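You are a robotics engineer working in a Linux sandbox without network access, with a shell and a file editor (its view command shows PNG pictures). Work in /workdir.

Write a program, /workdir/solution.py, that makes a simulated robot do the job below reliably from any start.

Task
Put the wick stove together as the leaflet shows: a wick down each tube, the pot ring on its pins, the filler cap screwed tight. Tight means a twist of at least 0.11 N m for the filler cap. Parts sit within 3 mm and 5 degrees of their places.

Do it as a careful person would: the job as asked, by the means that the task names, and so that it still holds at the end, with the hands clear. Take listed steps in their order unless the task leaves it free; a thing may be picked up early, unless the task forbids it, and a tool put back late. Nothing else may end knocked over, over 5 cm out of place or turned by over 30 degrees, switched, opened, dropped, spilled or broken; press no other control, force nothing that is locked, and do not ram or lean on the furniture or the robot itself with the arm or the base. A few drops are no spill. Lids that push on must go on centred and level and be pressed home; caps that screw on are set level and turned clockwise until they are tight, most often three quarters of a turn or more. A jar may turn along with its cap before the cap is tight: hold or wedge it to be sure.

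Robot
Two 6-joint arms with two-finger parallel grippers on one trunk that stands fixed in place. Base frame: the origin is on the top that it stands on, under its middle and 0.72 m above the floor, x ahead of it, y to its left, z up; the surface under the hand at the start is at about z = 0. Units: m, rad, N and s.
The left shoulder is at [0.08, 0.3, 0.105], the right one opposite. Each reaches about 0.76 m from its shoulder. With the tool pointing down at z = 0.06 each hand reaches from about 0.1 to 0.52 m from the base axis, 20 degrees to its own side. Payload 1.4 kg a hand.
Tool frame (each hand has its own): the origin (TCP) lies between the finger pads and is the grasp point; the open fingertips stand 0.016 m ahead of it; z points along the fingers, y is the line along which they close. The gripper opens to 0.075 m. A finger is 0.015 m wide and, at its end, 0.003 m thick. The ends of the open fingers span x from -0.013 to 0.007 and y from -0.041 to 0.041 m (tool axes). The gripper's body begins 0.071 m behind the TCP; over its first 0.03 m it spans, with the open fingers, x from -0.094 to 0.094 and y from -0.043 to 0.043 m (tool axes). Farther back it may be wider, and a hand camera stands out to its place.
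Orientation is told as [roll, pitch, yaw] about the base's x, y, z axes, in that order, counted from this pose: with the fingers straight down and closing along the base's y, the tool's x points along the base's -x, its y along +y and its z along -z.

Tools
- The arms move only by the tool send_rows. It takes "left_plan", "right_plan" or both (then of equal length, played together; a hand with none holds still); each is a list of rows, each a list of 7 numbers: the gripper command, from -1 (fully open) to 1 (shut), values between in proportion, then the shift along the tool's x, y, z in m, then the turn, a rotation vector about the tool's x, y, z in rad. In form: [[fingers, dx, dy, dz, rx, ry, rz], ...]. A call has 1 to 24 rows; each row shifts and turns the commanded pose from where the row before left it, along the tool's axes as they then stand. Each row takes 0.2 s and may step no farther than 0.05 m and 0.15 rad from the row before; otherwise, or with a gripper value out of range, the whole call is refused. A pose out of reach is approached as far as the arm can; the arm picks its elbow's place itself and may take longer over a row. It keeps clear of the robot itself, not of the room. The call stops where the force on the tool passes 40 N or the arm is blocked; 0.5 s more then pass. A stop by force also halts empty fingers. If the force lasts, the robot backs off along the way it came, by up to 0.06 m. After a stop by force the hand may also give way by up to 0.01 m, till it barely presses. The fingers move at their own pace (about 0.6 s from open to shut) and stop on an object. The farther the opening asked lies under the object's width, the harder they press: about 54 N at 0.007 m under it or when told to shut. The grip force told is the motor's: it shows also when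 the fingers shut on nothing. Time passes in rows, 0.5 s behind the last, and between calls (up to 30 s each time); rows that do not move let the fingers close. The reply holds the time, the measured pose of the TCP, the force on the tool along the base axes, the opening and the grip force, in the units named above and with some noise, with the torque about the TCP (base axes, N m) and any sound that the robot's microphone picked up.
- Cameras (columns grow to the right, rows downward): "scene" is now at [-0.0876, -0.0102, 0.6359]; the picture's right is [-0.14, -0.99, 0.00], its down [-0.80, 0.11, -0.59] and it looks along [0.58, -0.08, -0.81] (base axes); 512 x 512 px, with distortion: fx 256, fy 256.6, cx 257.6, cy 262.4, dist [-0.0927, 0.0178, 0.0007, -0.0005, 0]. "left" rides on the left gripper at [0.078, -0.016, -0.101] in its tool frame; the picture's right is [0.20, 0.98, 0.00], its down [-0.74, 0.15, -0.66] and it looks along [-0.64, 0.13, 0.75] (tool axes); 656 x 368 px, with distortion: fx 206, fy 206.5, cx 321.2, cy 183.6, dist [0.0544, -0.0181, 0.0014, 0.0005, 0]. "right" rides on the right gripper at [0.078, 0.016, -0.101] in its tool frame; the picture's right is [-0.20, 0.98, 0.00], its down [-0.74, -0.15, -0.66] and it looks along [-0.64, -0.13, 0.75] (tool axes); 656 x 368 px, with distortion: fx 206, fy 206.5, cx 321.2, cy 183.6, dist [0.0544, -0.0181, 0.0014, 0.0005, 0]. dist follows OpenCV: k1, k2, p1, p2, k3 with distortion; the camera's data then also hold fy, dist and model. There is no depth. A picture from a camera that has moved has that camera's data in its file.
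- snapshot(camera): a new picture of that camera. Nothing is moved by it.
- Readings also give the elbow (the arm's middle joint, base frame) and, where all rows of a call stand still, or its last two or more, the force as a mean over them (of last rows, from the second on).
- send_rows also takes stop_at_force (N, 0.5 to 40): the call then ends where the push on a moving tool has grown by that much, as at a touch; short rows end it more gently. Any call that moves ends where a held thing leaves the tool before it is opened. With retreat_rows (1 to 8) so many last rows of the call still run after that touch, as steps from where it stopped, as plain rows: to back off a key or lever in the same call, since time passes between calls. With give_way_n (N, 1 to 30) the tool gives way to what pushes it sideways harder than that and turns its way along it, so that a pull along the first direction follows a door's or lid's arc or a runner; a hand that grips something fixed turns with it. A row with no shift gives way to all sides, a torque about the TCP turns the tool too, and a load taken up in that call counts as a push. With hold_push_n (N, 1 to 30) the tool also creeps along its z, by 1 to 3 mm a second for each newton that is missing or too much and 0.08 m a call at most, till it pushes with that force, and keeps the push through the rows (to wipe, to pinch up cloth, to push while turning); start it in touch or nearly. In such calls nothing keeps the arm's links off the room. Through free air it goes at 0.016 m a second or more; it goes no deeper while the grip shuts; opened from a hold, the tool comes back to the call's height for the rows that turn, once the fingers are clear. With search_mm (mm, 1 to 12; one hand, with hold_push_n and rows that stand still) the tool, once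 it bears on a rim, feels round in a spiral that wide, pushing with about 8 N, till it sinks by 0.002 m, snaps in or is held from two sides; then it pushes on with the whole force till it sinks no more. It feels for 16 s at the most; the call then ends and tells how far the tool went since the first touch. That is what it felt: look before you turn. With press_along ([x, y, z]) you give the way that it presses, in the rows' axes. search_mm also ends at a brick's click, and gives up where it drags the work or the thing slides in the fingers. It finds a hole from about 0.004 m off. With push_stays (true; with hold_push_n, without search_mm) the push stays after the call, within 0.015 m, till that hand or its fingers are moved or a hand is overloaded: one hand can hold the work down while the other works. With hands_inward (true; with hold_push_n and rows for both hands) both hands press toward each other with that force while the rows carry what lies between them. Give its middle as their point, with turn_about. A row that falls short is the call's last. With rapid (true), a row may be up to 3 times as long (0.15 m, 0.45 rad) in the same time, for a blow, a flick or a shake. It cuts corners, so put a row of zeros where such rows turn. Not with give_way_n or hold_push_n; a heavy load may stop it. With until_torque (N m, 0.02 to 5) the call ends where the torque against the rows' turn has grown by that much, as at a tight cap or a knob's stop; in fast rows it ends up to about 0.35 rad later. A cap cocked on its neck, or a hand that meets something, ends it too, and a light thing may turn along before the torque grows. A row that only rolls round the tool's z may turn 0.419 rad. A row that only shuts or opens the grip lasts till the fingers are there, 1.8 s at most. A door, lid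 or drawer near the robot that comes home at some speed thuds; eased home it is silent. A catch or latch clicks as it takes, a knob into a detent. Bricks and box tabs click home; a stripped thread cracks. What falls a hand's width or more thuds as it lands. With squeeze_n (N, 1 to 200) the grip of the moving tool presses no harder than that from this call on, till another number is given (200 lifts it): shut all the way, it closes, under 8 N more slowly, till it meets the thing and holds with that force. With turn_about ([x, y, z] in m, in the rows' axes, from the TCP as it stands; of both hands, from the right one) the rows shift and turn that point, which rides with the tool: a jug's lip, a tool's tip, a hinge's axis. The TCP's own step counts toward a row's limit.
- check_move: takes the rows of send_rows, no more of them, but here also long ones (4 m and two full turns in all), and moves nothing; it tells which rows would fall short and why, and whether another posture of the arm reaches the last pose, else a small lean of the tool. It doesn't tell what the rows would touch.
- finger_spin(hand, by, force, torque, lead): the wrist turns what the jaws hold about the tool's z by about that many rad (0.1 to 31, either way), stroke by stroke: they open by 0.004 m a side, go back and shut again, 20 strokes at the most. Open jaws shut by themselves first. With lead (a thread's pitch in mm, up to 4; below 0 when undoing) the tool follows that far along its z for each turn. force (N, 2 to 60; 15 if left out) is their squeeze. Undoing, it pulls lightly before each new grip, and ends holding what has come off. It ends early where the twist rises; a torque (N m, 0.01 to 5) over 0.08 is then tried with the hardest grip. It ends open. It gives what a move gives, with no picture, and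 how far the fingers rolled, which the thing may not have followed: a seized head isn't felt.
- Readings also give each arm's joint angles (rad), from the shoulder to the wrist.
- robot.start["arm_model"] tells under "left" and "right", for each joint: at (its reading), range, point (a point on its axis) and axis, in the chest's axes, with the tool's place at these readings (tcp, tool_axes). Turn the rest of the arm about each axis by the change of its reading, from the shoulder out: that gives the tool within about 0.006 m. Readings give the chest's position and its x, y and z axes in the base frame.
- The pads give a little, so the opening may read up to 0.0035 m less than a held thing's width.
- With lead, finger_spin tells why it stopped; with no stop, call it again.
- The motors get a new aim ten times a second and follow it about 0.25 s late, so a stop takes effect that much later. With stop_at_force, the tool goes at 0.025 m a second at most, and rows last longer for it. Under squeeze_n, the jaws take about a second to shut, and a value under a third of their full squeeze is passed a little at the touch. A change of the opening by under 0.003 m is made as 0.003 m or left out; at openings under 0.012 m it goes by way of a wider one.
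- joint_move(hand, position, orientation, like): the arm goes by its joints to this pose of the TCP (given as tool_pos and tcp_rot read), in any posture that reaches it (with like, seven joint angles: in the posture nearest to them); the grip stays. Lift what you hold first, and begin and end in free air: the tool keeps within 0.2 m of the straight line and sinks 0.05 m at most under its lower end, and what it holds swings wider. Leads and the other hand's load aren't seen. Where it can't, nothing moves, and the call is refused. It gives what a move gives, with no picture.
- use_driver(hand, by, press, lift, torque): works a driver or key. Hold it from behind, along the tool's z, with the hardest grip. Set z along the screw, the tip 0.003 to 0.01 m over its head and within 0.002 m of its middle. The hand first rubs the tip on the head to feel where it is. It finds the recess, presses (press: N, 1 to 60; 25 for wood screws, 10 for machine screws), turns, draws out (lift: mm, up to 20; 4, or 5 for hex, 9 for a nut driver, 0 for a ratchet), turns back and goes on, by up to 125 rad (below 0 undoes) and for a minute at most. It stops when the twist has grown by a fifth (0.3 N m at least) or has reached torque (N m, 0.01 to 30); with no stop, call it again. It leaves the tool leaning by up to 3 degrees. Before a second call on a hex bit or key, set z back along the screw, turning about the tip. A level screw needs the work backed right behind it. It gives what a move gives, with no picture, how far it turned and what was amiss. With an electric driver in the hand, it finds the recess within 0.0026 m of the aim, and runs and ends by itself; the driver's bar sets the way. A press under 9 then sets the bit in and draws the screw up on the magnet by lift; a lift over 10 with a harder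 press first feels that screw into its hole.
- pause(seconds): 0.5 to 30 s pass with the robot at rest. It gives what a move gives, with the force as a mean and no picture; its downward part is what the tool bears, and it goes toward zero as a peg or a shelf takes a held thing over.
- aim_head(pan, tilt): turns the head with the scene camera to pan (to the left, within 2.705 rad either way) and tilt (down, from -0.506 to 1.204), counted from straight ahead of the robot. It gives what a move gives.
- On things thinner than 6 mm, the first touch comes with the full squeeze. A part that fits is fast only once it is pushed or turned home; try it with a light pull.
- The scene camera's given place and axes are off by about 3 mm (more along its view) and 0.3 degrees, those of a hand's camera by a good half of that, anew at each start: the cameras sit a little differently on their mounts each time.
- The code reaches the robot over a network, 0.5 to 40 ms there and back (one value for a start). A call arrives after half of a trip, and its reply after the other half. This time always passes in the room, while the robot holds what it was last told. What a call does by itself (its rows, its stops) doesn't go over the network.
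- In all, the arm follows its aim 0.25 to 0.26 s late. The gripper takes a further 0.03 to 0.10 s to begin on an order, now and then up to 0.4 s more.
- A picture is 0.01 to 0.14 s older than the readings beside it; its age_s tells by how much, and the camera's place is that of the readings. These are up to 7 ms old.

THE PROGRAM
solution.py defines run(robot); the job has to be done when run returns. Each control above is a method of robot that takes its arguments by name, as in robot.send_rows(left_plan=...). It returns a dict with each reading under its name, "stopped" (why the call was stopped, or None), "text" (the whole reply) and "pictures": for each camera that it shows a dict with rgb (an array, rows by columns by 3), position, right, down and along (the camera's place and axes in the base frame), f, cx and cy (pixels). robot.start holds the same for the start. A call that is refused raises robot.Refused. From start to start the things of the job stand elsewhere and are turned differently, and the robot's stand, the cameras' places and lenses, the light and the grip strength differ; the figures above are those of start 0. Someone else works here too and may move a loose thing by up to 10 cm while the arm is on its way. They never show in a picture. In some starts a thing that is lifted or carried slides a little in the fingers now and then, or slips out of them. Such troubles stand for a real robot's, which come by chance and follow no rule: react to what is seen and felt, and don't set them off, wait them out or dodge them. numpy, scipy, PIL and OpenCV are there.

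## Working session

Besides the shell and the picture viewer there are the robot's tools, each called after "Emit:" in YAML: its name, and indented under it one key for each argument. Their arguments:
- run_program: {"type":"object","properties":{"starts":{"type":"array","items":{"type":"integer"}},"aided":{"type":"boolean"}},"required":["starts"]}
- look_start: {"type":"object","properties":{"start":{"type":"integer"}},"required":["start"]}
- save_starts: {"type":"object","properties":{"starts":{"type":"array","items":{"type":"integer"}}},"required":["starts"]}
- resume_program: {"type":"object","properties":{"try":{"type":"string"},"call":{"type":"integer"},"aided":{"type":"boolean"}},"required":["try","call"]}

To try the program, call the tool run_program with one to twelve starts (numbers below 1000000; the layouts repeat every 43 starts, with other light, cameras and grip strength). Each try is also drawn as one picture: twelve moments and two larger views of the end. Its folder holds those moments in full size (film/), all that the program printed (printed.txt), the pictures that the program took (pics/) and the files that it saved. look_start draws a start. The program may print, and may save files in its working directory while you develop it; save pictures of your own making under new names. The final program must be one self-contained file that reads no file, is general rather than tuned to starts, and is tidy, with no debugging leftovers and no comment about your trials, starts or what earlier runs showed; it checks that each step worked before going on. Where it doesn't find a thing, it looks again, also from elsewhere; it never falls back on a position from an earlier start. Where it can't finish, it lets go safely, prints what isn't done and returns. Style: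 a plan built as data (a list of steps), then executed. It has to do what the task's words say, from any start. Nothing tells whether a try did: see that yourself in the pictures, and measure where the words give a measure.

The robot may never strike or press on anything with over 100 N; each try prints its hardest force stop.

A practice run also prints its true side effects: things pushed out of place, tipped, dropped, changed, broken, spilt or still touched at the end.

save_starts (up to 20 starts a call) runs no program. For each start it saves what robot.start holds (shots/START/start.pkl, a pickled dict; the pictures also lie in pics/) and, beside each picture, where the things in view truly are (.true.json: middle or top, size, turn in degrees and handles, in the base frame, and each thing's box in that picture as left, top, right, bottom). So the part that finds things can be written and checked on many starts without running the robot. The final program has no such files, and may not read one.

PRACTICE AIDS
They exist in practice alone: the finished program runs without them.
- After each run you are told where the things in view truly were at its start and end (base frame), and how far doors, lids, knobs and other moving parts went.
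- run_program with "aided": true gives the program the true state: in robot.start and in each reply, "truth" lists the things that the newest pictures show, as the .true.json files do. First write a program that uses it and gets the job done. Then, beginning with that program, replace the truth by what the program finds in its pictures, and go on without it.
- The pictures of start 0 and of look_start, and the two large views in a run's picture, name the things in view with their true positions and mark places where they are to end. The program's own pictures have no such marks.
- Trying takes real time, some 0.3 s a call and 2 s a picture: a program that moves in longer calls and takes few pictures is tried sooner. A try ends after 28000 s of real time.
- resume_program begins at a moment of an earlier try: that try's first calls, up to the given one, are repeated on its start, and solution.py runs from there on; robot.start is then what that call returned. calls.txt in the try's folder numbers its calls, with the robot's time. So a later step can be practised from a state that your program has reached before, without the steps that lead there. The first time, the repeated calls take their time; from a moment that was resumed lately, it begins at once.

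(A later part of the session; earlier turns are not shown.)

```bash
cd /workdir; mkdir -p dev; cat > dev/base0.py <<'E'
import numpy as np, cv2, pickle, time
from scipy.spatial.transform import Rotation as Rot
R0=np.diag([-1.,1,-1])
def rpy2R(r): return Rot.from_euler('xyz',r).as_matrix()@R0
def R2rpy(R): return Rot.from_matrix(R@R0).as_euler('xyz')
def rv(v): return Rot.from_rotvec(v).as_matrix()
def logR(R): return Rot.from_matrix(R).as_rotvec()
def Rz(a): return rv([0,0,a])
def Ry(a): return rv([0,a,0])
def Rx(a): return rv([a,0,0])
def pose(r,h): return np.array(r[h+'_tool_pos']),rpy2R(r[h+'_tcp_rot'])
def rows_between(p0,Ra,p1,Rb,g,step=0.03,rstep=0.12):
    w=logR(Ra.T@Rb); n=int(max(1,np.ceil(np.linalg.norm(p1-p0)/step),np.ceil(np.linalg.norm(w)/rstep)))
    rows=[];R=Ra
    for i in range(n):
        rows.append([g,*map(float,R.T@(p1-p0)/n),*map(float,w/n)]); R=R@rv(w/n)
    return rows
def brief(r,h): return f"t={r['time']} p={r[h+'_tool_pos']} r={r[h+'_tcp_rot']} F={r[h+'_force']} q={r[h+'_joint angles']} w={r[h+'_gripper_width']} st={r['stopped']}"
E
cat dev/base0.py > solution.py; cat >> solution.py <<'E'
def run(robot):
    r=robot.start
    print(list(r))
    for i in range(3):
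        r=robot.send_rows(right_plan=[[-1,0,0,0,0,0,0]]*2); print(brief(r,'right'), list(r.get('pictures',{})))
    print(r['text'])
    for i in range(3):
        r=robot.send_rows(right_plan=[[-1,0,0,-0.002,0,0,0]]); print(brief(r,'right'))
    p,R=pose(r,'right')
    for tp,trpy in [([0.42,-0.25,0.2],[0,-0.5,0]),([0.48,-0.3,0.28],[0,-0.7,0]),([0.52,-0.28,0.28],[0,-0.7,0]),([0.52,-0.18,0.28],[0,-0.7,0]),([0.52,-0.08,0.28],[0,-0.7,0]),([0.5,-0.1,0.2],[0,-0.7,0]),([0.5,-0.24,0.2],[0,-0.7,0])]:
        rows=rows_between(p,R,np.array(tp),rpy2R(trpy),-1)
        print(robot.check_move(right_plan=rows)['text'])
        t=time.time(); r=robot.send_rows(right_plan=rows); print(tp,trpy,brief(r,'right'),time.time()-t)
        p,R=np.array(tp),rpy2R(trpy)
        t=time.time(); s=robot.snapshot(camera='right'); print(list(s),time.time()-t)
    print(s['text'])
    s=robot.snapshot(camera='scene')
E
```

```text
(no output)
```

Emit:
run_program:
  starts: [1]
  aided: true

```text
start 1: the program ran to its end; ended at 14 s after 28 calls; force stops 0; side effects: none; picture: runs/005_start1/film.png
truly, at the start (base frame, m): waxed wick middle [0.3, 0.295, 0.044], turned -90.0 degrees; waxed wick middle [0.34, 0.295, 0.044], turned -90.0 degrees; waxed wick middle [0.38, 0.295, 0.044], turned -90.0 degrees; waxed wick middle [0.3, 0.255, 0.044], turned -90.0 degrees; waxed wick middle [0.34, 0.255, 0.044], turned -90.0 degrees; waxed wick middle [0.38, 0.255, 0.044], turned -90.0 degrees; inner sleeve middle [0.585, 0.153, 0.029], turned -94.0 degrees; outer sleeve middle [0.177, 0.359, 0.052], turned -111.0 degrees; wind shield middle [0.402, 0.41, 0.043], turned 41.0 degrees; flame spreader middle [0.215, -0.236, 0.028], turned -131.0 degrees; pot ring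 middle [0.42, -0.236, 0.039], turned -90.0 degrees; filler cap middle [0.145, -0.144, 0.009], turned -111.0 degrees; wick board middle [0.36, 0.07, 0.022], turned -90.0 degrees; stove tank middle [0.315, 0.059, 0.111], turned -90.0 degrees; wick stove leaflet middle [0.628, -0.19, 0.133], turned -90.0 degrees
truly, at the end (base frame, m): waxed wick middle [0.3, 0.295, 0.044], turned -90.0 degrees; waxed wick middle [0.34, 0.295, 0.044], turned -90.0 degrees; waxed wick middle [0.38, 0.295, 0.044], turned -90.0 degrees; waxed wick middle [0.3, 0.255, 0.044], turned -90.0 degrees; waxed wick middle [0.34, 0.255, 0.044], turned -90.0 degrees; waxed wick middle [0.38, 0.255, 0.044], turned -90.0 degrees; inner sleeve middle [0.585, 0.153, 0.029], turned -94.0 degrees; outer sleeve middle [0.177, 0.359, 0.052], turned -111.0 degrees; wind shield middle [0.402, 0.41, 0.043], turned 41.0 degrees; flame spreader middle [0.215, -0.236, 0.028], turned -131.0 degrees; pot ring middle [0.42, -0.236, 0.039], turned -90.0 degrees; filler cap middle [0.145, -0.144, 0.009], turned -111.0 degrees; wick stove leaflet middle [0.628, -0.19, 0.133], turned -90.0 degrees; wick board middle [0.36, 0.07, 0.022], turned -90.0 degrees; stove tank middle [0.315, 0.059, 0.111], turned -90.0 degrees
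.005, 0.019, -0.002] F=[-1.0, 0.1, -0.2] q=[0.007, 0.456, 0.0, 1.267, 1.436, 1.566, 0.007] w=0.075 st=None
t=5.0 p=[0.3986, -0.2973, 0.1271] r=[0.005, 0.019, -0.002] F=[-3.1, 0.4, -0.8] q=[0.005, 0.456, 0.0, 1.258, 1.447, 1.566, 0.007] w=0.075 st=None
every row is in reach
[0.42, -0.25, 0.2] [0, -0.5, 0] t=6.5 p=[0.4197, -0.2495, 0.1993] r=[0.004, -0.492, 0.002] F=[1.8, -1.0, 0.8] q=[0.155, 0.094, 0.0, 1.459, 1.1, 1.639, 0.136] w=0.075 st=None 0.7642369270324707
['stopped', 'text', 'taken', 'truth', 'pictures'] 0.6366209983825684
every row is in reach
[0.48, -0.3, 0.28] [0, -0.7, 0] t=7.8 p=[0.4807, -0.2998, 0.2809] r=[-0.007, -0.7, -0.002] F=[-4.3, -0.6, -4.7] q=[0.003, 0.246, 0.0, 1.016, 1.18, 1.581, 0.003] w=0.075 st=None 0.6797728538513184
['stopped', 'text', 'taken', 'truth', 'pictures'] 0.4491596221923828
every row is in reach
[0.52, -0.28, 0.28] [0, -0.7, 0] t=9.0 p=[0.521, -0.2797, 0.2798] r=[0.0, -0.7, 0.002] F=[-4.8, -0.5, -4.4] q=[0.052, 0.464, 0.0, 0.707, 1.272, 1.604, 0.038] w=0.075 st=None 0.5660700798034668
['stopped', 'text', 'taken', 'truth', 'pictures'] 0.40084409713745117
every row is in reach
[0.52, -0.18, 0.28] [0, -0.7, 0] t=10.4 p=[0.5214, -0.1794, 0.2846] r=[0.007, -0.718, -0.002] F=[-2.7, -1.3, -2.9] q=[0.3, 0.649, 0.0, 0.367, 1.431, 1.761, 0.23] w=0.075 st=None 0.6639928817749023
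['stopped', 'text', 'taken', 'truth', 'pictures'] 0.45415759086608887
right hand would fall short: row 1, 2, 3, 4 (row 1: joint 4 at its end (1 is at the shoulder); short by 0.015 m and 0.0 rad; no clear posture reaches the last pose from here; it does with the tool turned by [0.14, -0.192, 0.122] rad about the base axes)
[0.52, -0.08, 0.28] [0, -0.7, 0] t=11.1 p=[0.5263, -0.1693, 0.283] r=[0.014, -0.731, -0.007] F=[-0.8, -0.6, -1.4] q=[0.321, 0.693, 0.0, 0.298, 1.442, 1.773, 0.246] w=0.075 st=None 0.3968977928161621
['stopped', 'text', 'taken', 'truth', 'pictures'] 0.3798248767852783
every row is in reach
[0.5, -0.1, 0.2] [0, -0.7, 0] t=12.3 p=[0.499, -0.1913, 0.1962] r=[-0.014, -0.684, 0.005] F=[2.5, -0.3, 2.2] q=[0.291, 0.278, 0.0, 1.325, 0.88, 1.763, 0.225] w=0.075 st=None 0.5600888729095459
['stopped', 'text', 'taken', 'truth', 'pictures'] 0.5294234752655029
every row is in reach
[0.5, -0.24, 0.2] [0, -0.7, 0] t=13.9 p=[0.4992, -0.3326, 0.1954] r=[-0.005, -0.686, -0.002] F=[4.1, -0.3, 2.6] q=[-0.086, 0.208, 0.0, 1.419, 0.829, 1.522, -0.066] w=0.075 st=None 0.7611455917358398
['stopped', 'text', 'taken', 'truth', 'pictures'] 0.38756585121154785
taken
```

```bash
cd /workdir; ls runs/005_start1 runs/005_start1/pics; head -40 runs/005_start1/printed.txt; cat runs/005_start1/calls.txt | head -12; cat > dev/mont.py <<'E'
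import sys
from PIL import Image, ImageDraw
def mont(files,out,cols=2,scale=1.0,crop=None):
    ims=[Image.open(f).convert('RGB') for f in files]
    if crop: ims=[i.crop(crop) for i in ims]
    w=int(max(i.width for i in ims)*scale);h=int(max(i.height for i in ims)*scale)
    rows=(len(ims)+cols-1)//cols
    W=Image.new('RGB',(w*cols,h*rows))
    for k,i in enumerate(ims):
        i=i.resize((int(i.width*scale),int(i.height*scale)),Image.LANCZOS)
        ImageDraw.Draw(i).text((3,3),'/'.join(files[k].split('/')[-3::2]),fill=(255,255,0))
        W.paste(i,((k%cols)*w,(k//cols)*h))
    W.save(out)
if __name__=='__main__':
    mont(sys.argv[4:],sys.argv[1],int(sys.argv[2]),float(sys.argv[3]))
E
python3 dev/mont.py view/a.png 2 1.2 runs/005_start1/pics/*right.png
```

```text
runs/005_start1:
calls.txt
film
film.png
pics
printed.txt
solution.py

runs/005_start1/pics:
000_left.json
000_left.png
000_right.json
000_right.png
000_scene.json
000_scene.png
010_right.json
010_right.png
013_right.json
013_right.png
016_right.json
016_right.png
019_right.json
019_right.png
022_right.json
022_right.png
026_right.json
026_right.png
029_right.json
029_right.png
030_scene.json
030_scene.png
['stopped', 'text', 'time', 'left_tool_pos', 'left_tcp_rot', 'left_force', 'left_wrist_torque', 'left_gripper_width', 'left_gripper_force', 'left_joint angles', 'left_elbow', 'right_tool_pos', 'right_tcp_rot', 'right_force', 'right_wrist_torque', 'right_gripper_width', 'right_gripper_force', 'right_joint angles', 'right_elbow', 'chest position', 'chest axes', 'head pan, tilt', 'truth', 'pictures', 'arm_model']
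t=0.9 p=[0.399, -0.2966, 0.1215] r=[0.005, 0.021, -0.002] F=[0.2, 0.4, -0.9] q=[0.007, 0.456, 0.0, 1.283, 1.424, 1.566, 0.007] w=0.075 st=None []
t=1.9 p=[0.399, -0.2966, 0.1215] r=[0.005, 0.021, -0.002] F=[-0.7, 0.3, -0.3] q=[0.007, 0.456, 0.0, 1.283, 1.424, 1.566, 0.007] w=0.075 st=None []
t=2.8 p=[0.399, -0.2966, 0.1215] r=[0.005, 0.021, -0.002] F=[-0.2, -0.8, 0.3] q=[0.007, 0.456, 0.0, 1.283, 1.424, 1.566, 0.007] w=0.075 st=None []
time: 2.8
left_tool_pos: [0.3986, 0.2961, 0.115]
left_tcp_rot: [-0.007, 0.018, 0.0]
left_force: [-0.5, 0.7, -0.6]
left_mean force: [-0.15, -0.07, -0.13]
left_wrist_torque: [0.01, -0.01, -0.01]
left_gripper_width: 0.075
left_gripper_force: 0.0
left_joint angles: [0.007, 0.449, 0.0, 1.316, 1.393, 1.564, 0.009]
left_elbow: [0.1939, 0.2989, 0.343]
right_tool_pos: [0.399, -0.2966, 0.1215]
right_tcp_rot: [0.005, 0.021, -0.002]
right_force: [-0.2, -0.8, 0.3]
right_mean force: [0.02, -0.04, 0.02]
right_wrist_torque: [0.0, -0.01, -0.03]
right_gripper_width: 0.075
right_gripper_force: 0.0
right_joint angles: [0.007, 0.456, 0.0, 1.283, 1.424, 1.566, 0.007]
right_elbow: [0.196, -0.299, 0.3419]
right joints allow a turn about the tool's z of: [2.094, -2.094]
chest position: [-0.0001, 0.0001, 0.1051]
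chest axes: [[1.0, 0.0, 0.0], [0.0, 1.0, 0.0], [0.0, 0.0, 1.0]]
head pan, tilt: [0.171, 0.944]
t=3.5 p=[0.3986, -0.2968, 0.1224] r=[0.005, 0.021, -0.002] F=[-0.7, -1.1, -0.7] q=[0.007, 0.456, 0.0, 1.278, 1.429, 1.566, 0.007] w=0.075 st=None
t=4.2 p=[0.3988, -0.2967, 0.1248] r=[0.005, 0.019, -0.002] F=[-1.0, 0.1, -0.2] q=[0.007, 0.456, 0.0, 1.267, 1.436, 1.566, 0.007] w=0.075 st=None
t=5.0 p=[0.3986, -0.2973, 0.1271] r=[0.005, 0.019, -0.002] F=[-3.1, 0.4, -0.8] q=[0.005, 0.456, 0.0, 1.258, 1.447, 1.566, 0.007] w=0.075 st=None
every row is in reach
[0.42, -0.25, 0.2] [0, -0.5, 0] t=6.5 p=[0.4197, -0.2495, 0.1993] r=[0.004, -0.492, 0.002] F=[1.8, -1.0, 0.8] q=[0.155, 0.094, 0.0, 1.459, 1.1, 1.639, 0.136] w=0.075 st=None 0.7642369270324707
['stopped', 'text', 'taken', 'truth', 'pictures'] 0.6366209983825684
every row is in reach
[0.48, -0.3, 0.28] [0, -0.7, 0] t=7.8 p=[0.4807, -0.2998, 0.2809] r=[-0.007, -0.7, -0.002] F=[-4.3, -0.6, -4.7] q=[0.003, 0.246, 0.0, 1.016, 1.18, 1.581, 0.003] w=0.075 st=None 0.6797728538513184
['stopped', 'text', 'taken', 'truth', 'pictures'] 0.4491596221923828
every row is in reach
[0.52, -0.28, 0.28] [0, -0.7, 0] t=9.0 p=[0.521, -0.2797, 0.2798] r=[0.0, -0.7, 0.002] F=[-4.8, -0.5, -4.4] q=[0.052, 0.464, 0.0, 0.707, 1.272, 1.604, 0.038] w=0.075 st=None 0.5660700798034668
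['stopped', 'text', 'taken', 'truth', 'pictures'] 0.40084409713745117
every row is in reach
1 0.9 s send_rows
2 1.9 s send_rows
3 2.8 s send_rows
4 3.5 s send_rows
5 4.2 s send_rows
6 5.0 s send_rows
7 5.0 s check_move
8 6.5 s send_rows
9 6.5 s snapshot
10 6.5 s check_move
11 7.8 s send_rows
12 7.9 s snapshot
```

View /workdir/view/a.png

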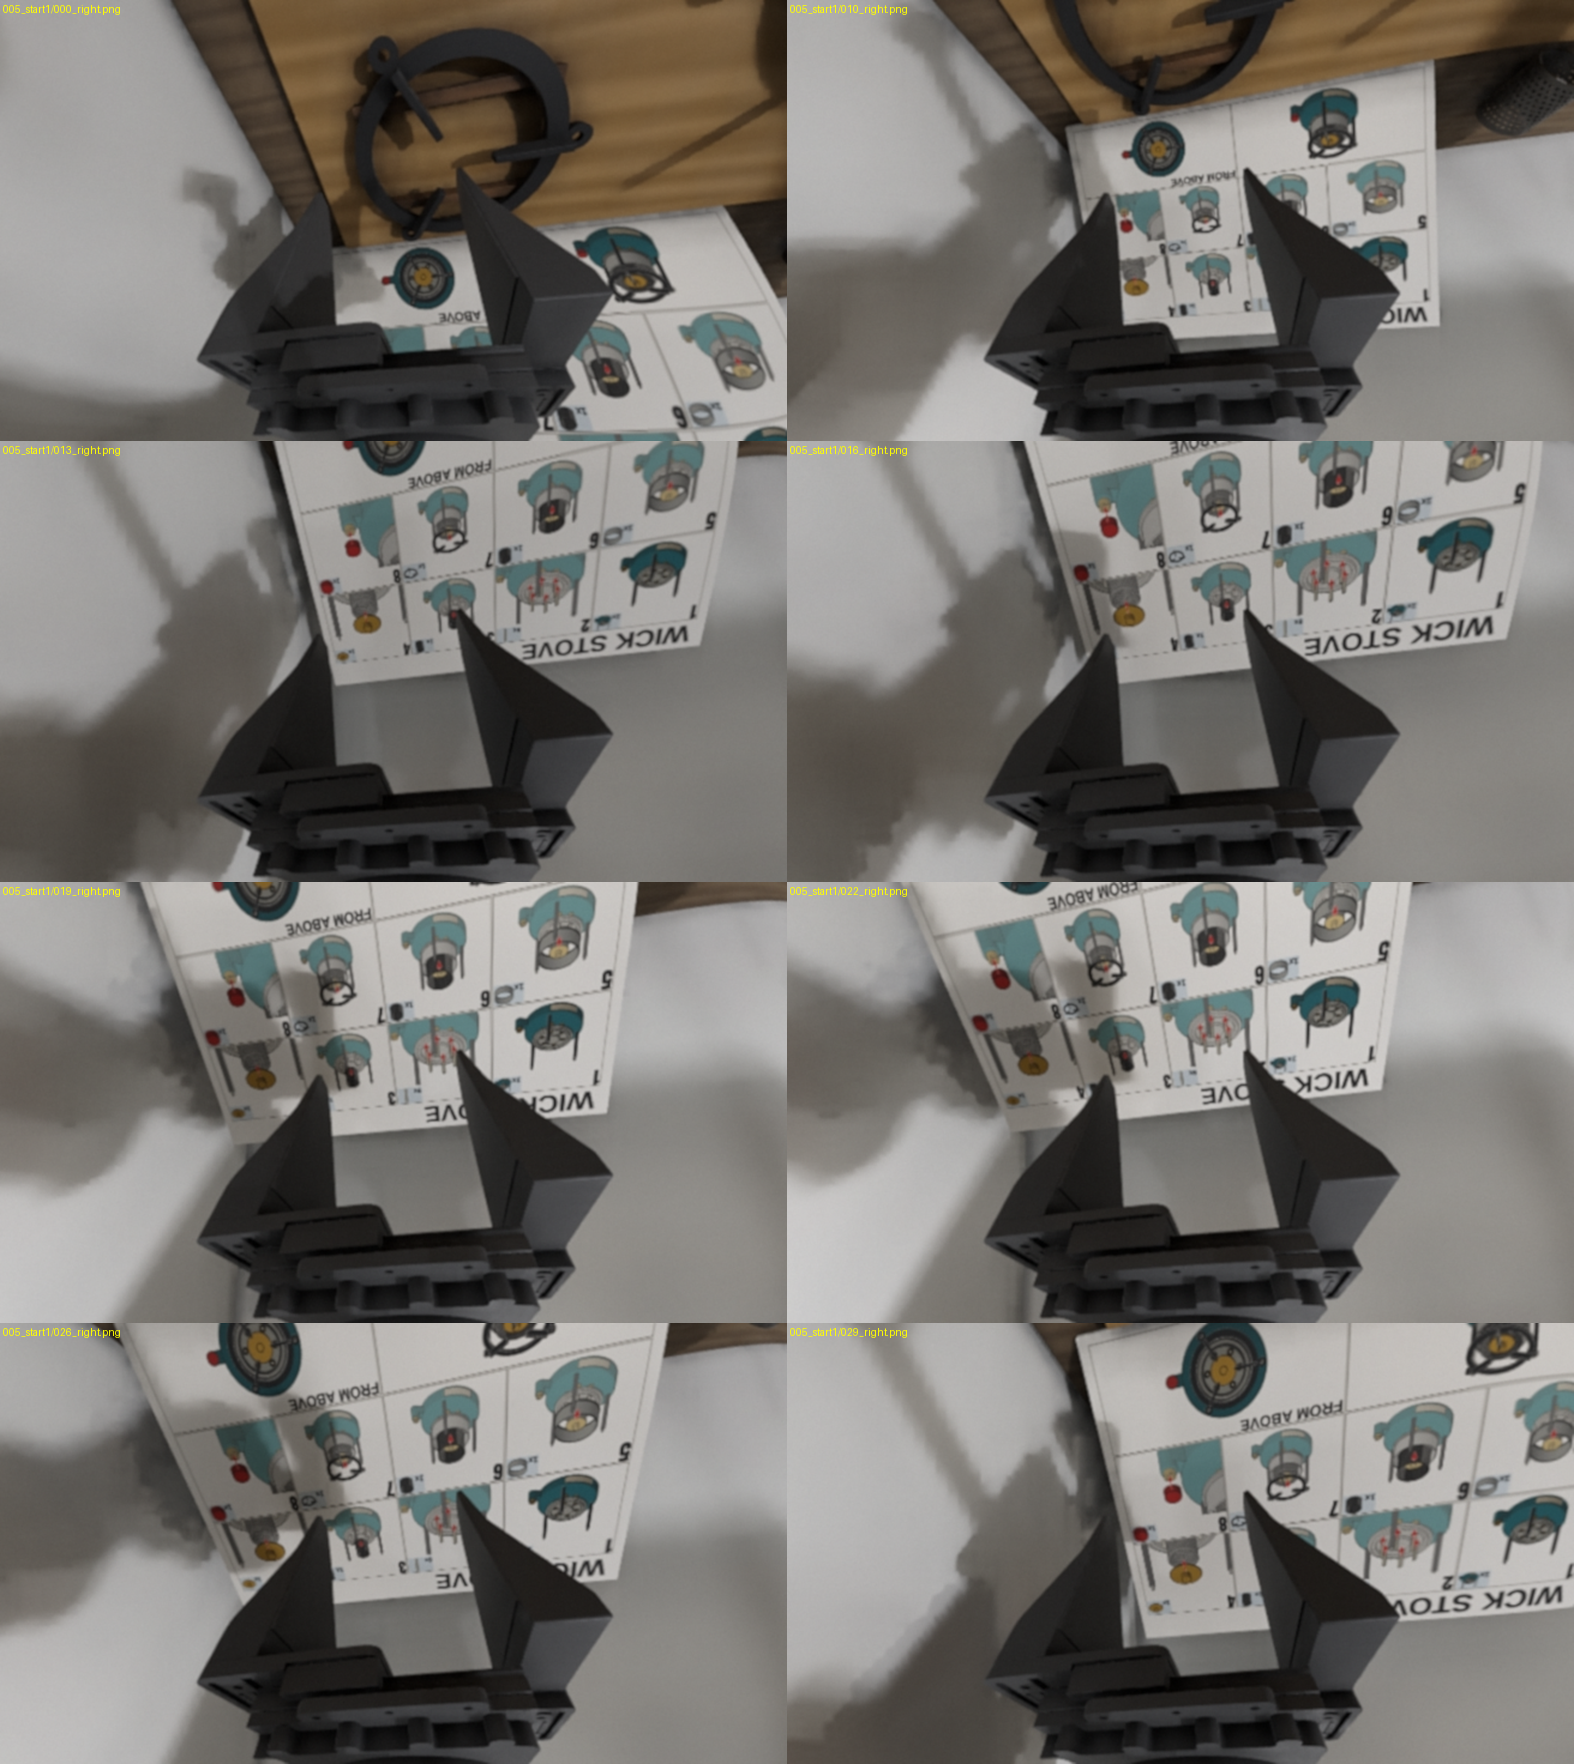

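```bash
cd /workdir; python3 -c "
from PIL import Image
a=Image.open('runs/005_start1/pics/016_right.png').crop((190,0,640,220)).rotate(180).resize((1575,770),Image.BICUBIC)
b=Image.open('runs/005_start1/pics/029_right.png').crop((206,0,656,260)).rotate(180).resize((1575,910),Image.BICUBIC)
W=Image.new('RGB',(1575,1680));W.paste(a,(0,0));W.paste(b,(0,770));W.save('view/a.png')
"
```

```text
(no output)
```

View /workdir/view/a.png

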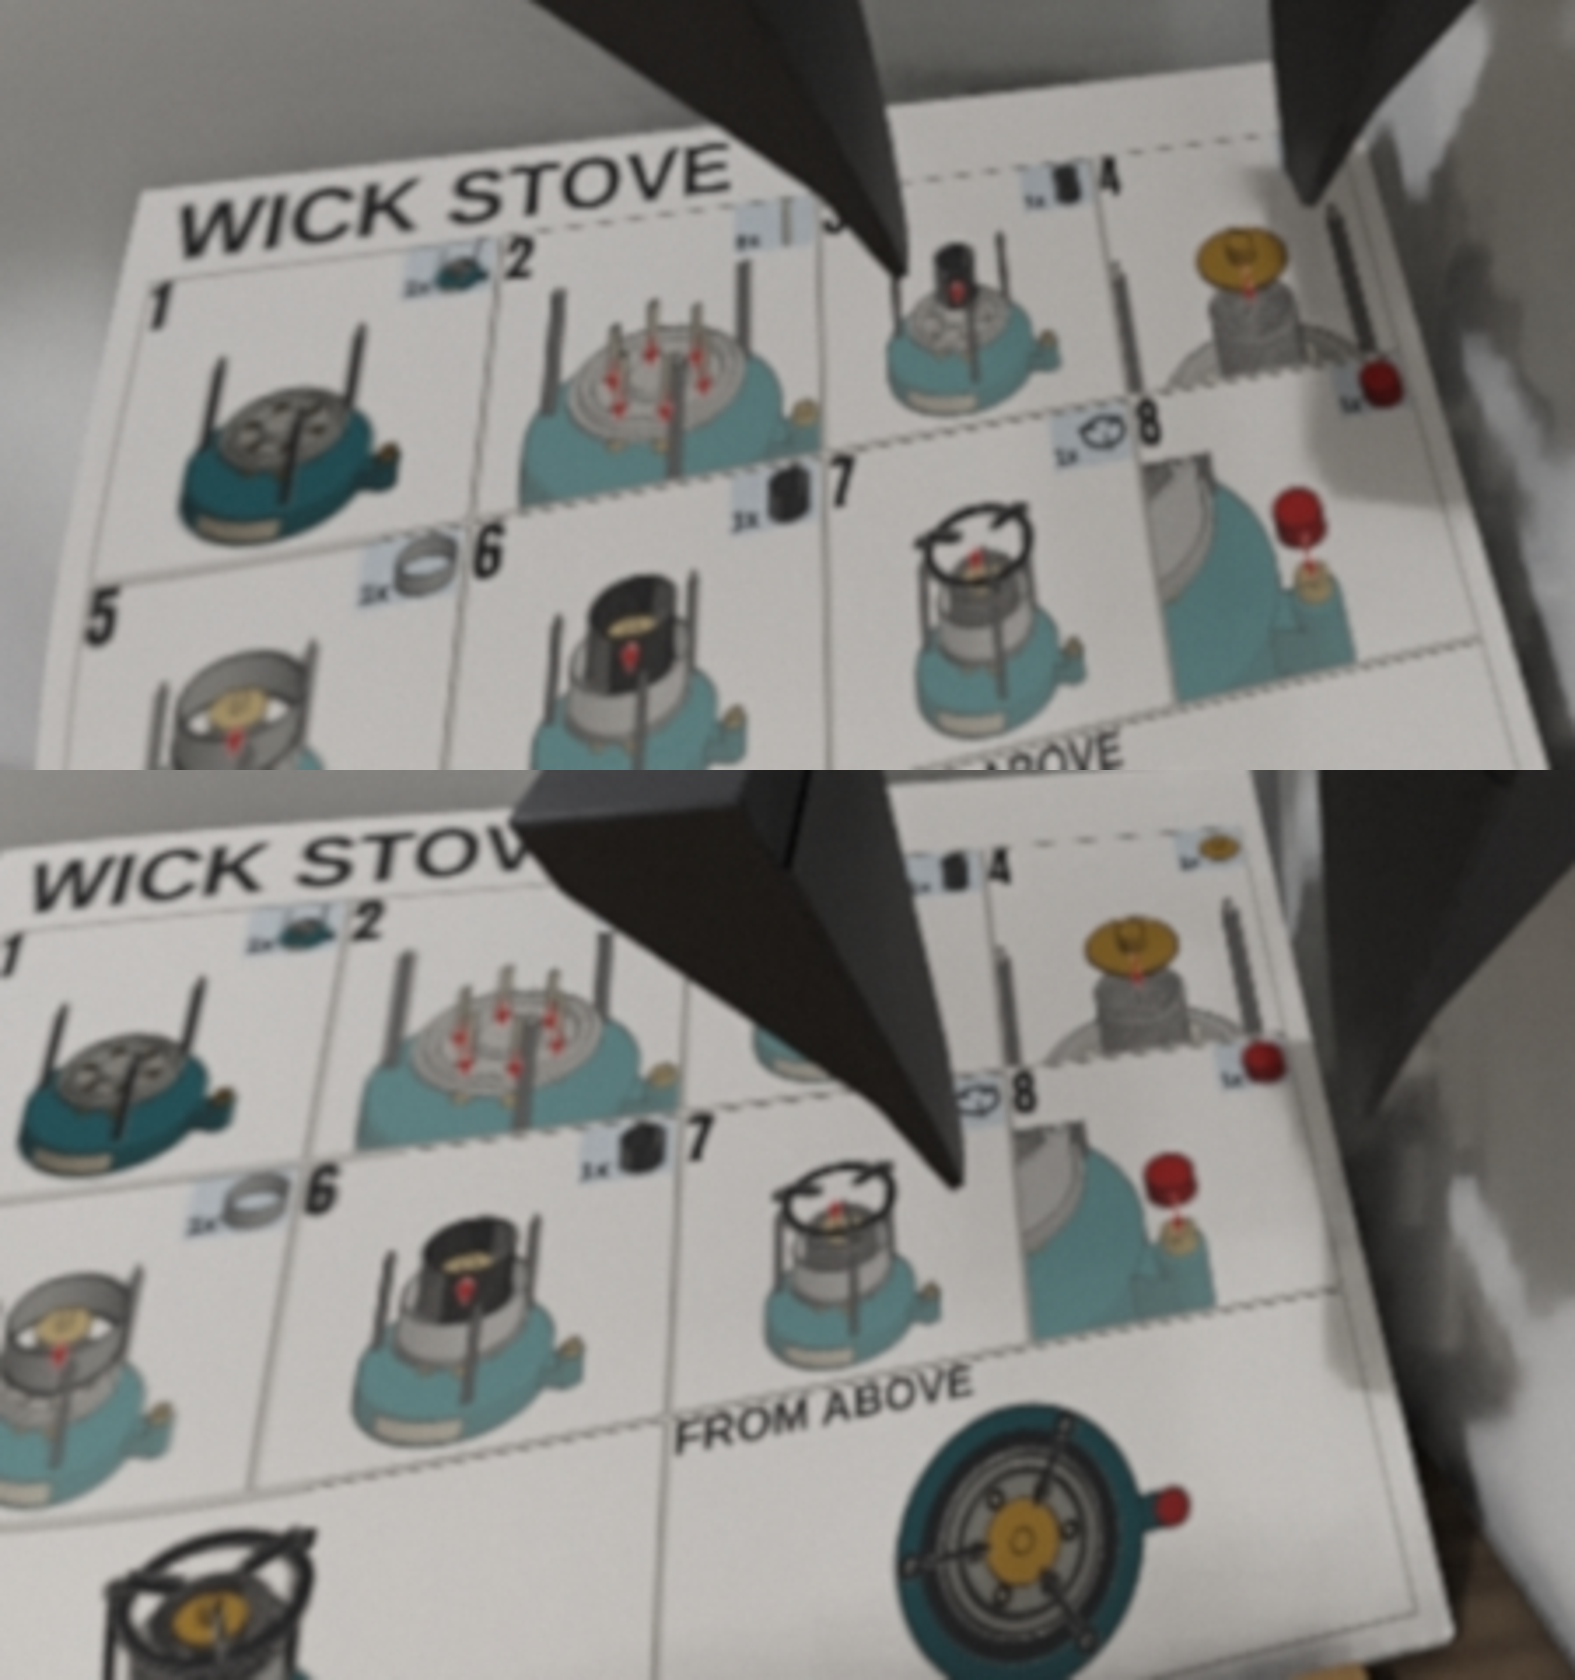

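View /workdir/runs/005_start1/film.png

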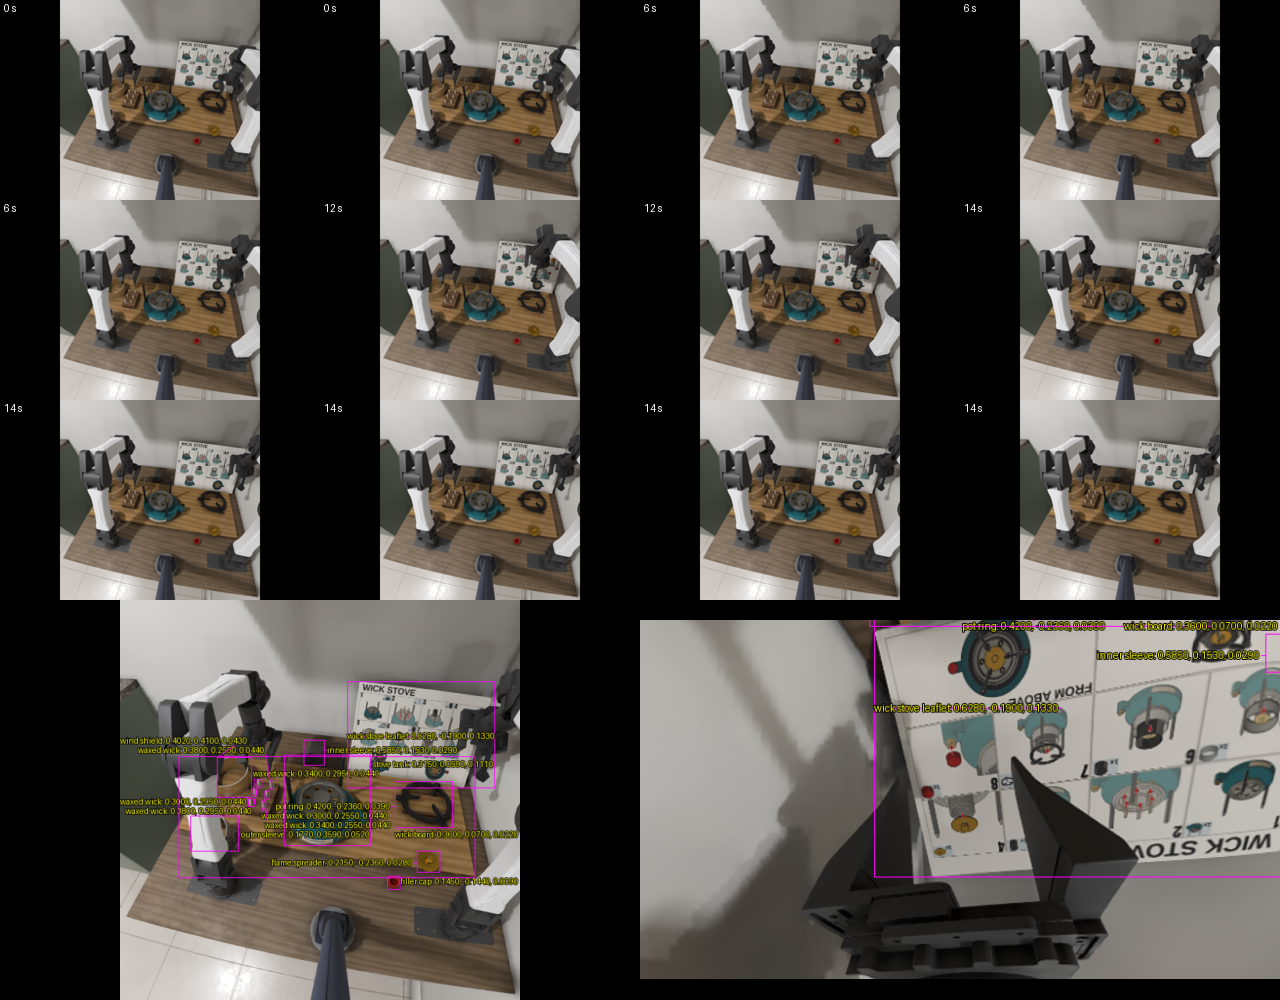

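```bash
cd /workdir; cat > dev/kin0.py <<'E'
import sys; sys.path.insert(0,'dev')
from base0 import *
np.set_printoptions(precision=4,suppress=True)
for s in [0,1,7]:
  d=pickle.load(open(f'shots/{s}/start.pkl','rb'))
  for h in ['left','right']:
    m=d['arm_model'][h]
    q=np.array([0,0,0,np.pi/2,np.pi/2,np.pi/2,0])
    R=np.eye(3);t=np.zeros(3);P=[];A=[]
    for i in range(7):
        p=np.array(m['point'][i]);a=np.array(m['axis'][i])
        P.append(R@p+t);A.append(R@a)
        if i==2: continue
        Ri=rv(a/np.linalg.norm(a)*(q[i]-m['at'][i])); t=R@(p-Ri@p)+t; R=R@Ri
    print(s,h);print(np.c_[P,A]);print(R@np.array(m['tcp'])+t);print(R@np.array(m['tool_axes']).T)
E
python3 dev/kin0.py | head -60
```

```text
0 left
[[ 0.06    0.3    -0.0409  0.      0.     -1.    ]
 [ 0.08    0.2999  0.      0.      1.      0.    ]
 [ 0.08    0.2999  0.      0.      0.      0.    ]
 [ 0.08    0.3     0.264   0.      1.      0.    ]
 [ 0.325   0.3     0.324   0.      1.      0.    ]
 [ 0.3645  0.2999  0.25    1.     -0.      0.0001]
 [ 0.325   0.2999  0.2147 -0.0001  0.0001  1.    ]]
[0.281  0.3    0.0837]
[[-1.      0.0001  0.0001]
 [ 0.      1.     -0.0001]
 [-0.0001 -0.0001 -1.    ]]
0 right
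[[ 0.06   -0.3    -0.0409  0.      0.      1.    ]
 [ 0.08   -0.2999  0.     -0.0001  1.      0.    ]
 [ 0.08   -0.2999  0.      0.      0.      0.    ]
 [ 0.08   -0.2999  0.264  -0.0001  1.      0.    ]
 [ 0.325  -0.3     0.324  -0.0001  1.      0.    ]
 [ 0.3645 -0.2999  0.25   -1.     -0.0001  0.0001]
 [ 0.325  -0.3     0.2147 -0.0001 -0.     -1.    ]]
[ 0.281  -0.3     0.0837]
[[-1.     -0.0002 -0.0001]
 [-0.0002  1.     -0.    ]
 [ 0.0001 -0.     -1.    ]]
1 left
[[ 0.06    0.3    -0.0409  0.      0.     -1.    ]
 [ 0.08    0.2999  0.      0.      1.      0.    ]
 [ 0.08    0.2999  0.      0.      0.      0.    ]
 [ 0.08    0.2999  0.264   0.      1.      0.    ]
 [ 0.325   0.3     0.324   0.      1.      0.    ]
 [ 0.3645  0.3     0.2501  1.     -0.     -0.    ]
 [ 0.325   0.3     0.2147  0.0001  0.      1.    ]]
[0.281  0.3    0.0838]
[[-1.      0.0001 -0.0001]
 [ 0.0001  1.     -0.    ]
 [ 0.0001 -0.     -1.    ]]
1 right
[[ 0.06   -0.3    -0.0409  0.      0.      1.    ]
 [ 0.08   -0.3     0.      0.      1.      0.    ]
 [ 0.08   -0.3     0.      0.      0.      0.    ]
 [ 0.08   -0.3     0.264   0.      1.     -0.    ]
 [ 0.325  -0.3     0.324   0.      1.     -0.    ]
 [ 0.3645 -0.3     0.25   -1.      0.     -0.    ]
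 [ 0.325  -0.3     0.2147 -0.0001 -0.     -1.    ]]
[ 0.281  -0.3     0.0838]
[[-1.      0.     -0.0001]
 [ 0.0001  1.     -0.    ]
 [ 0.0001 -0.0001 -1.    ]]
7 left
[[ 0.06    0.3    -0.0409  0.      0.     -1.    ]
 [ 0.08    0.2999  0.     -0.      1.      0.    ]
 [ 0.08    0.2999  0.      0.      0.      0.    ]
 [ 0.0799  0.3     0.264  -0.      1.     -0.    ]
 [ 0.325   0.3     0.324  -0.      1.      0.    ]
 [ 0.3645  0.3     0.2501  1.      0.     -0.    ]
 [ 0.325   0.3     0.2148  0.      0.0001  1.    ]]
[0.281  0.3    0.0837]
[[-1.      0.0001 -0.    ]
 [ 0.0001  1.     -0.0001]
 [ 0.     -0.0001 -1.    ]]
```

```bash
cd /workdir; cat >> dev/base0.py <<'E'
SIDE={'left':1.,'right':-1.}
LIM=np.array([[-2.583,3.019],[-1.536,2.059],[0.035,3.054],[-1.536,1.536],[0.035,3.107],[-2.059,2.059]])
FORE=np.hypot(0.245,0.06); FANG=np.arctan2(0.06,0.245)
def ik(h,p,R):
    s=SIDE[h]; W=p-0.1663*R[:,2]-0.044*R[:,0]
    d=W-np.array([0.06,0.3*s,0.105]); a=np.arctan2(d[1],d[0])
    M=Rz(-a)@R@R0
    phi=-np.arcsin(np.clip(M[1,2],-1,1)); th=np.arctan2(M[0,2],M[2,2]); psi=np.arctan2(M[1,0],M[1,1])
    r=np.hypot(d[0],d[1])-0.02+0.074*np.sin(th); z=d[2]+0.074*np.cos(th)
    L=np.hypot(r,z); c=(0.264**2+L*L-FORE**2)/(2*0.264*L)
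    if abs(c)>1: return None
    q2=np.arctan2(r,z)-np.arccos(c)
    fr,fz=r-0.264*np.sin(q2),z-0.264*np.cos(q2)
    q3=FANG-np.arctan2(fz,fr)-q2+np.pi/2
    return np.array([-s*a,q2,q3,th-q2-q3+np.pi,np.pi/2+s*phi,s*psi])
def margin(h,p,R):
    q=ik(h,np.asarray(p,float),R)
    return -1 if q is None else min((q-LIM[:,0]).min(),(LIM[:,1]-q).min())
def toolR(yaw,lean,roll=0): return Rz(yaw)@Ry(-lean)@Rz(roll)@R0
E
cat > dev/t.py <<'E'
import sys; sys.path.insert(0,'dev')
from base0 import *
np.set_printoptions(precision=3,suppress=True,linewidth=200)
print(ik('right',np.array([0.5214, -0.1794, 0.2846]),rpy2R([0.007, -0.718, -0.002])),[0.3, 0.649, 0.0, 0.367, 1.431, 1.761, 0.23])
print(ik('left',np.array([0.3979, 0.2966, 0.1126]),rpy2R([-0.005, 0.015, 0.002])),[0.007, 0.445, 0.0, 1.332, 1.381, 1.566, 0.007])
print('min lean (deg) for radius x height; roll 0')
for roll in [0,np.pi/2]:
  print('roll',roll)
  print('     ',*[f'{r:7.2f}' for r in np.arange(0.1,0.7,0.05)])
  for z in [0.0,0.03,0.06,0.1,0.13,0.16,0.19,0.22,0.25,0.28,0.32]:
    row=[]
    for r in np.arange(0.1,0.7,0.05):
        ok=[l for l in range(-90,121,2) if margin('right',[0.06+r,-0.3,z],toolR(0,np.radians(l),roll))>0.02]
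        row.append(f'{min(ok):3d}:{max(ok):3d}' if ok else '      -')
    print(f'{z:.2f} ',*row)
E
python3 dev/t.py
```

```text
[0.301 0.644 0.376 1.425 1.762 0.231] [0.3, 0.649, 0.0, 0.367, 1.431, 1.761, 0.23]
[0.006 0.444 1.332 1.381 1.566 0.008] [0.007, 0.445, 0.0, 1.332, 1.381, 1.566, 0.007]
min lean (deg) for radius x height; roll 0
roll 0
         0.10    0.15    0.20    0.25    0.30    0.35    0.40    0.45    0.50    0.55    0.60    0.65
0.00  -76: 36 -60: 48 -48: 48 -38: 54 -30: 64 -22: 76 -12: 78  -4: 82   8: 86  18: 92  30: 98  42:104
0.03  -68: 40 -54: 50 -42: 56 -34: 60 -26: 68 -18: 80 -10: 82   0: 86  10: 90  22: 94  32:100  44:106
0.06  -54: 44 -44: 54 -34: 66 -28: 66 -20: 72 -14: 86  -6: 86   2: 90  12: 92  24: 98  34:102  46:110
0.10  -28: 50 -26: 58 -22: 70 -18: 76 -12: 80  -6: 92   0: 92   8: 94  16: 98  28:102  38:106  50:112
0.13   -8: 50 -14: 62 -14: 74 -10: 84  -6: 86  -2: 98   4: 98  12: 98  20:102  30:104  42:110  52:116
0.16   10: 50   0: 68  -4: 78  -2: 92   0: 94   4:102  10:102  16:102  24:104  34:108  44:112  56:118
0.19   22: 50  10: 72   6: 82   6: 98   6:100  10:108  14:106  20:106  28:108  38:112  48:116  58:120
0.22   32: 50  20: 74  14: 88  12:106  14:108  16:112  20:110  26:112  34:112  42:116  52:118  62:120
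0.25   38: 50  28: 74  22: 94  20:112  20:116  22:116  26:116  30:116  38:116  48:118  56:120  66:120
0.28   46: 50  36: 74  30:100  26:120  26:120  28:120  30:120  36:120  44:120  52:120  60:120  70:120
0.32        -  44: 74  38:112  36:120  34:120  36:120  38:120  44:120  52:120  58:120  68:120  76:120
roll 1.5707963267948966
         0.10    0.15    0.20    0.25    0.30    0.35    0.40    0.45    0.50    0.55    0.60    0.65
0.00  -68:120 -56: 98 -48: 38 -40: 46 -32: 56 -26: 68 -18: 72 -10: 78  -2: 82   8: 88  20: 96  32:106
0.03  -58:120 -48: 98 -40: 48 -34: 50 -28: 60 -22: 74 -14: 76  -8: 80   0: 86  10: 90  22: 98  34:108
0.06  -40:120 -36: 98 -32: 56 -28: 58 -22: 64 -16: 78 -10: 80  -4: 84   4: 88  14: 94  24:100  36:110
0.10  -14:120 -20: 98 -20: 68 -18: 66 -14: 72 -10: 84  -4: 86   0: 90   8: 92  18: 98  28:104  40:112
0.13    6:120  -8: 66 -10: 72 -10: 74  -8: 78  -4: 90   0: 90   6: 94  12: 96  20:100  32:106  42:116
0.16        -   4: 62  -2: 76  -2: 80  -2: 84   0: 94   4: 96  10: 98  16:100  24:104  34:110  46:118
0.19        -  14: 60   8: 82   4: 88   4: 90   6:100  10:100  14:102  20:104  28:108  38:114  48:120
0.22        -  24: 56  16: 86  12: 94  10: 98  12:104  14:104  18:106  24:108  32:112  42:116  52:120
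0.25        -  34: 52  22: 92  18:102  18:108  18:110  20:108  24:110  30:112  38:116  46:120  56:120
0.28        -       -  30:102  24:110  22:116  24:114  24:114  28:114  34:116  42:120  52:120  62:120
0.32        -       -  38:118  32:120  30:120  30:120  32:120  36:120  42:120  50:120  58:120  68:120
```

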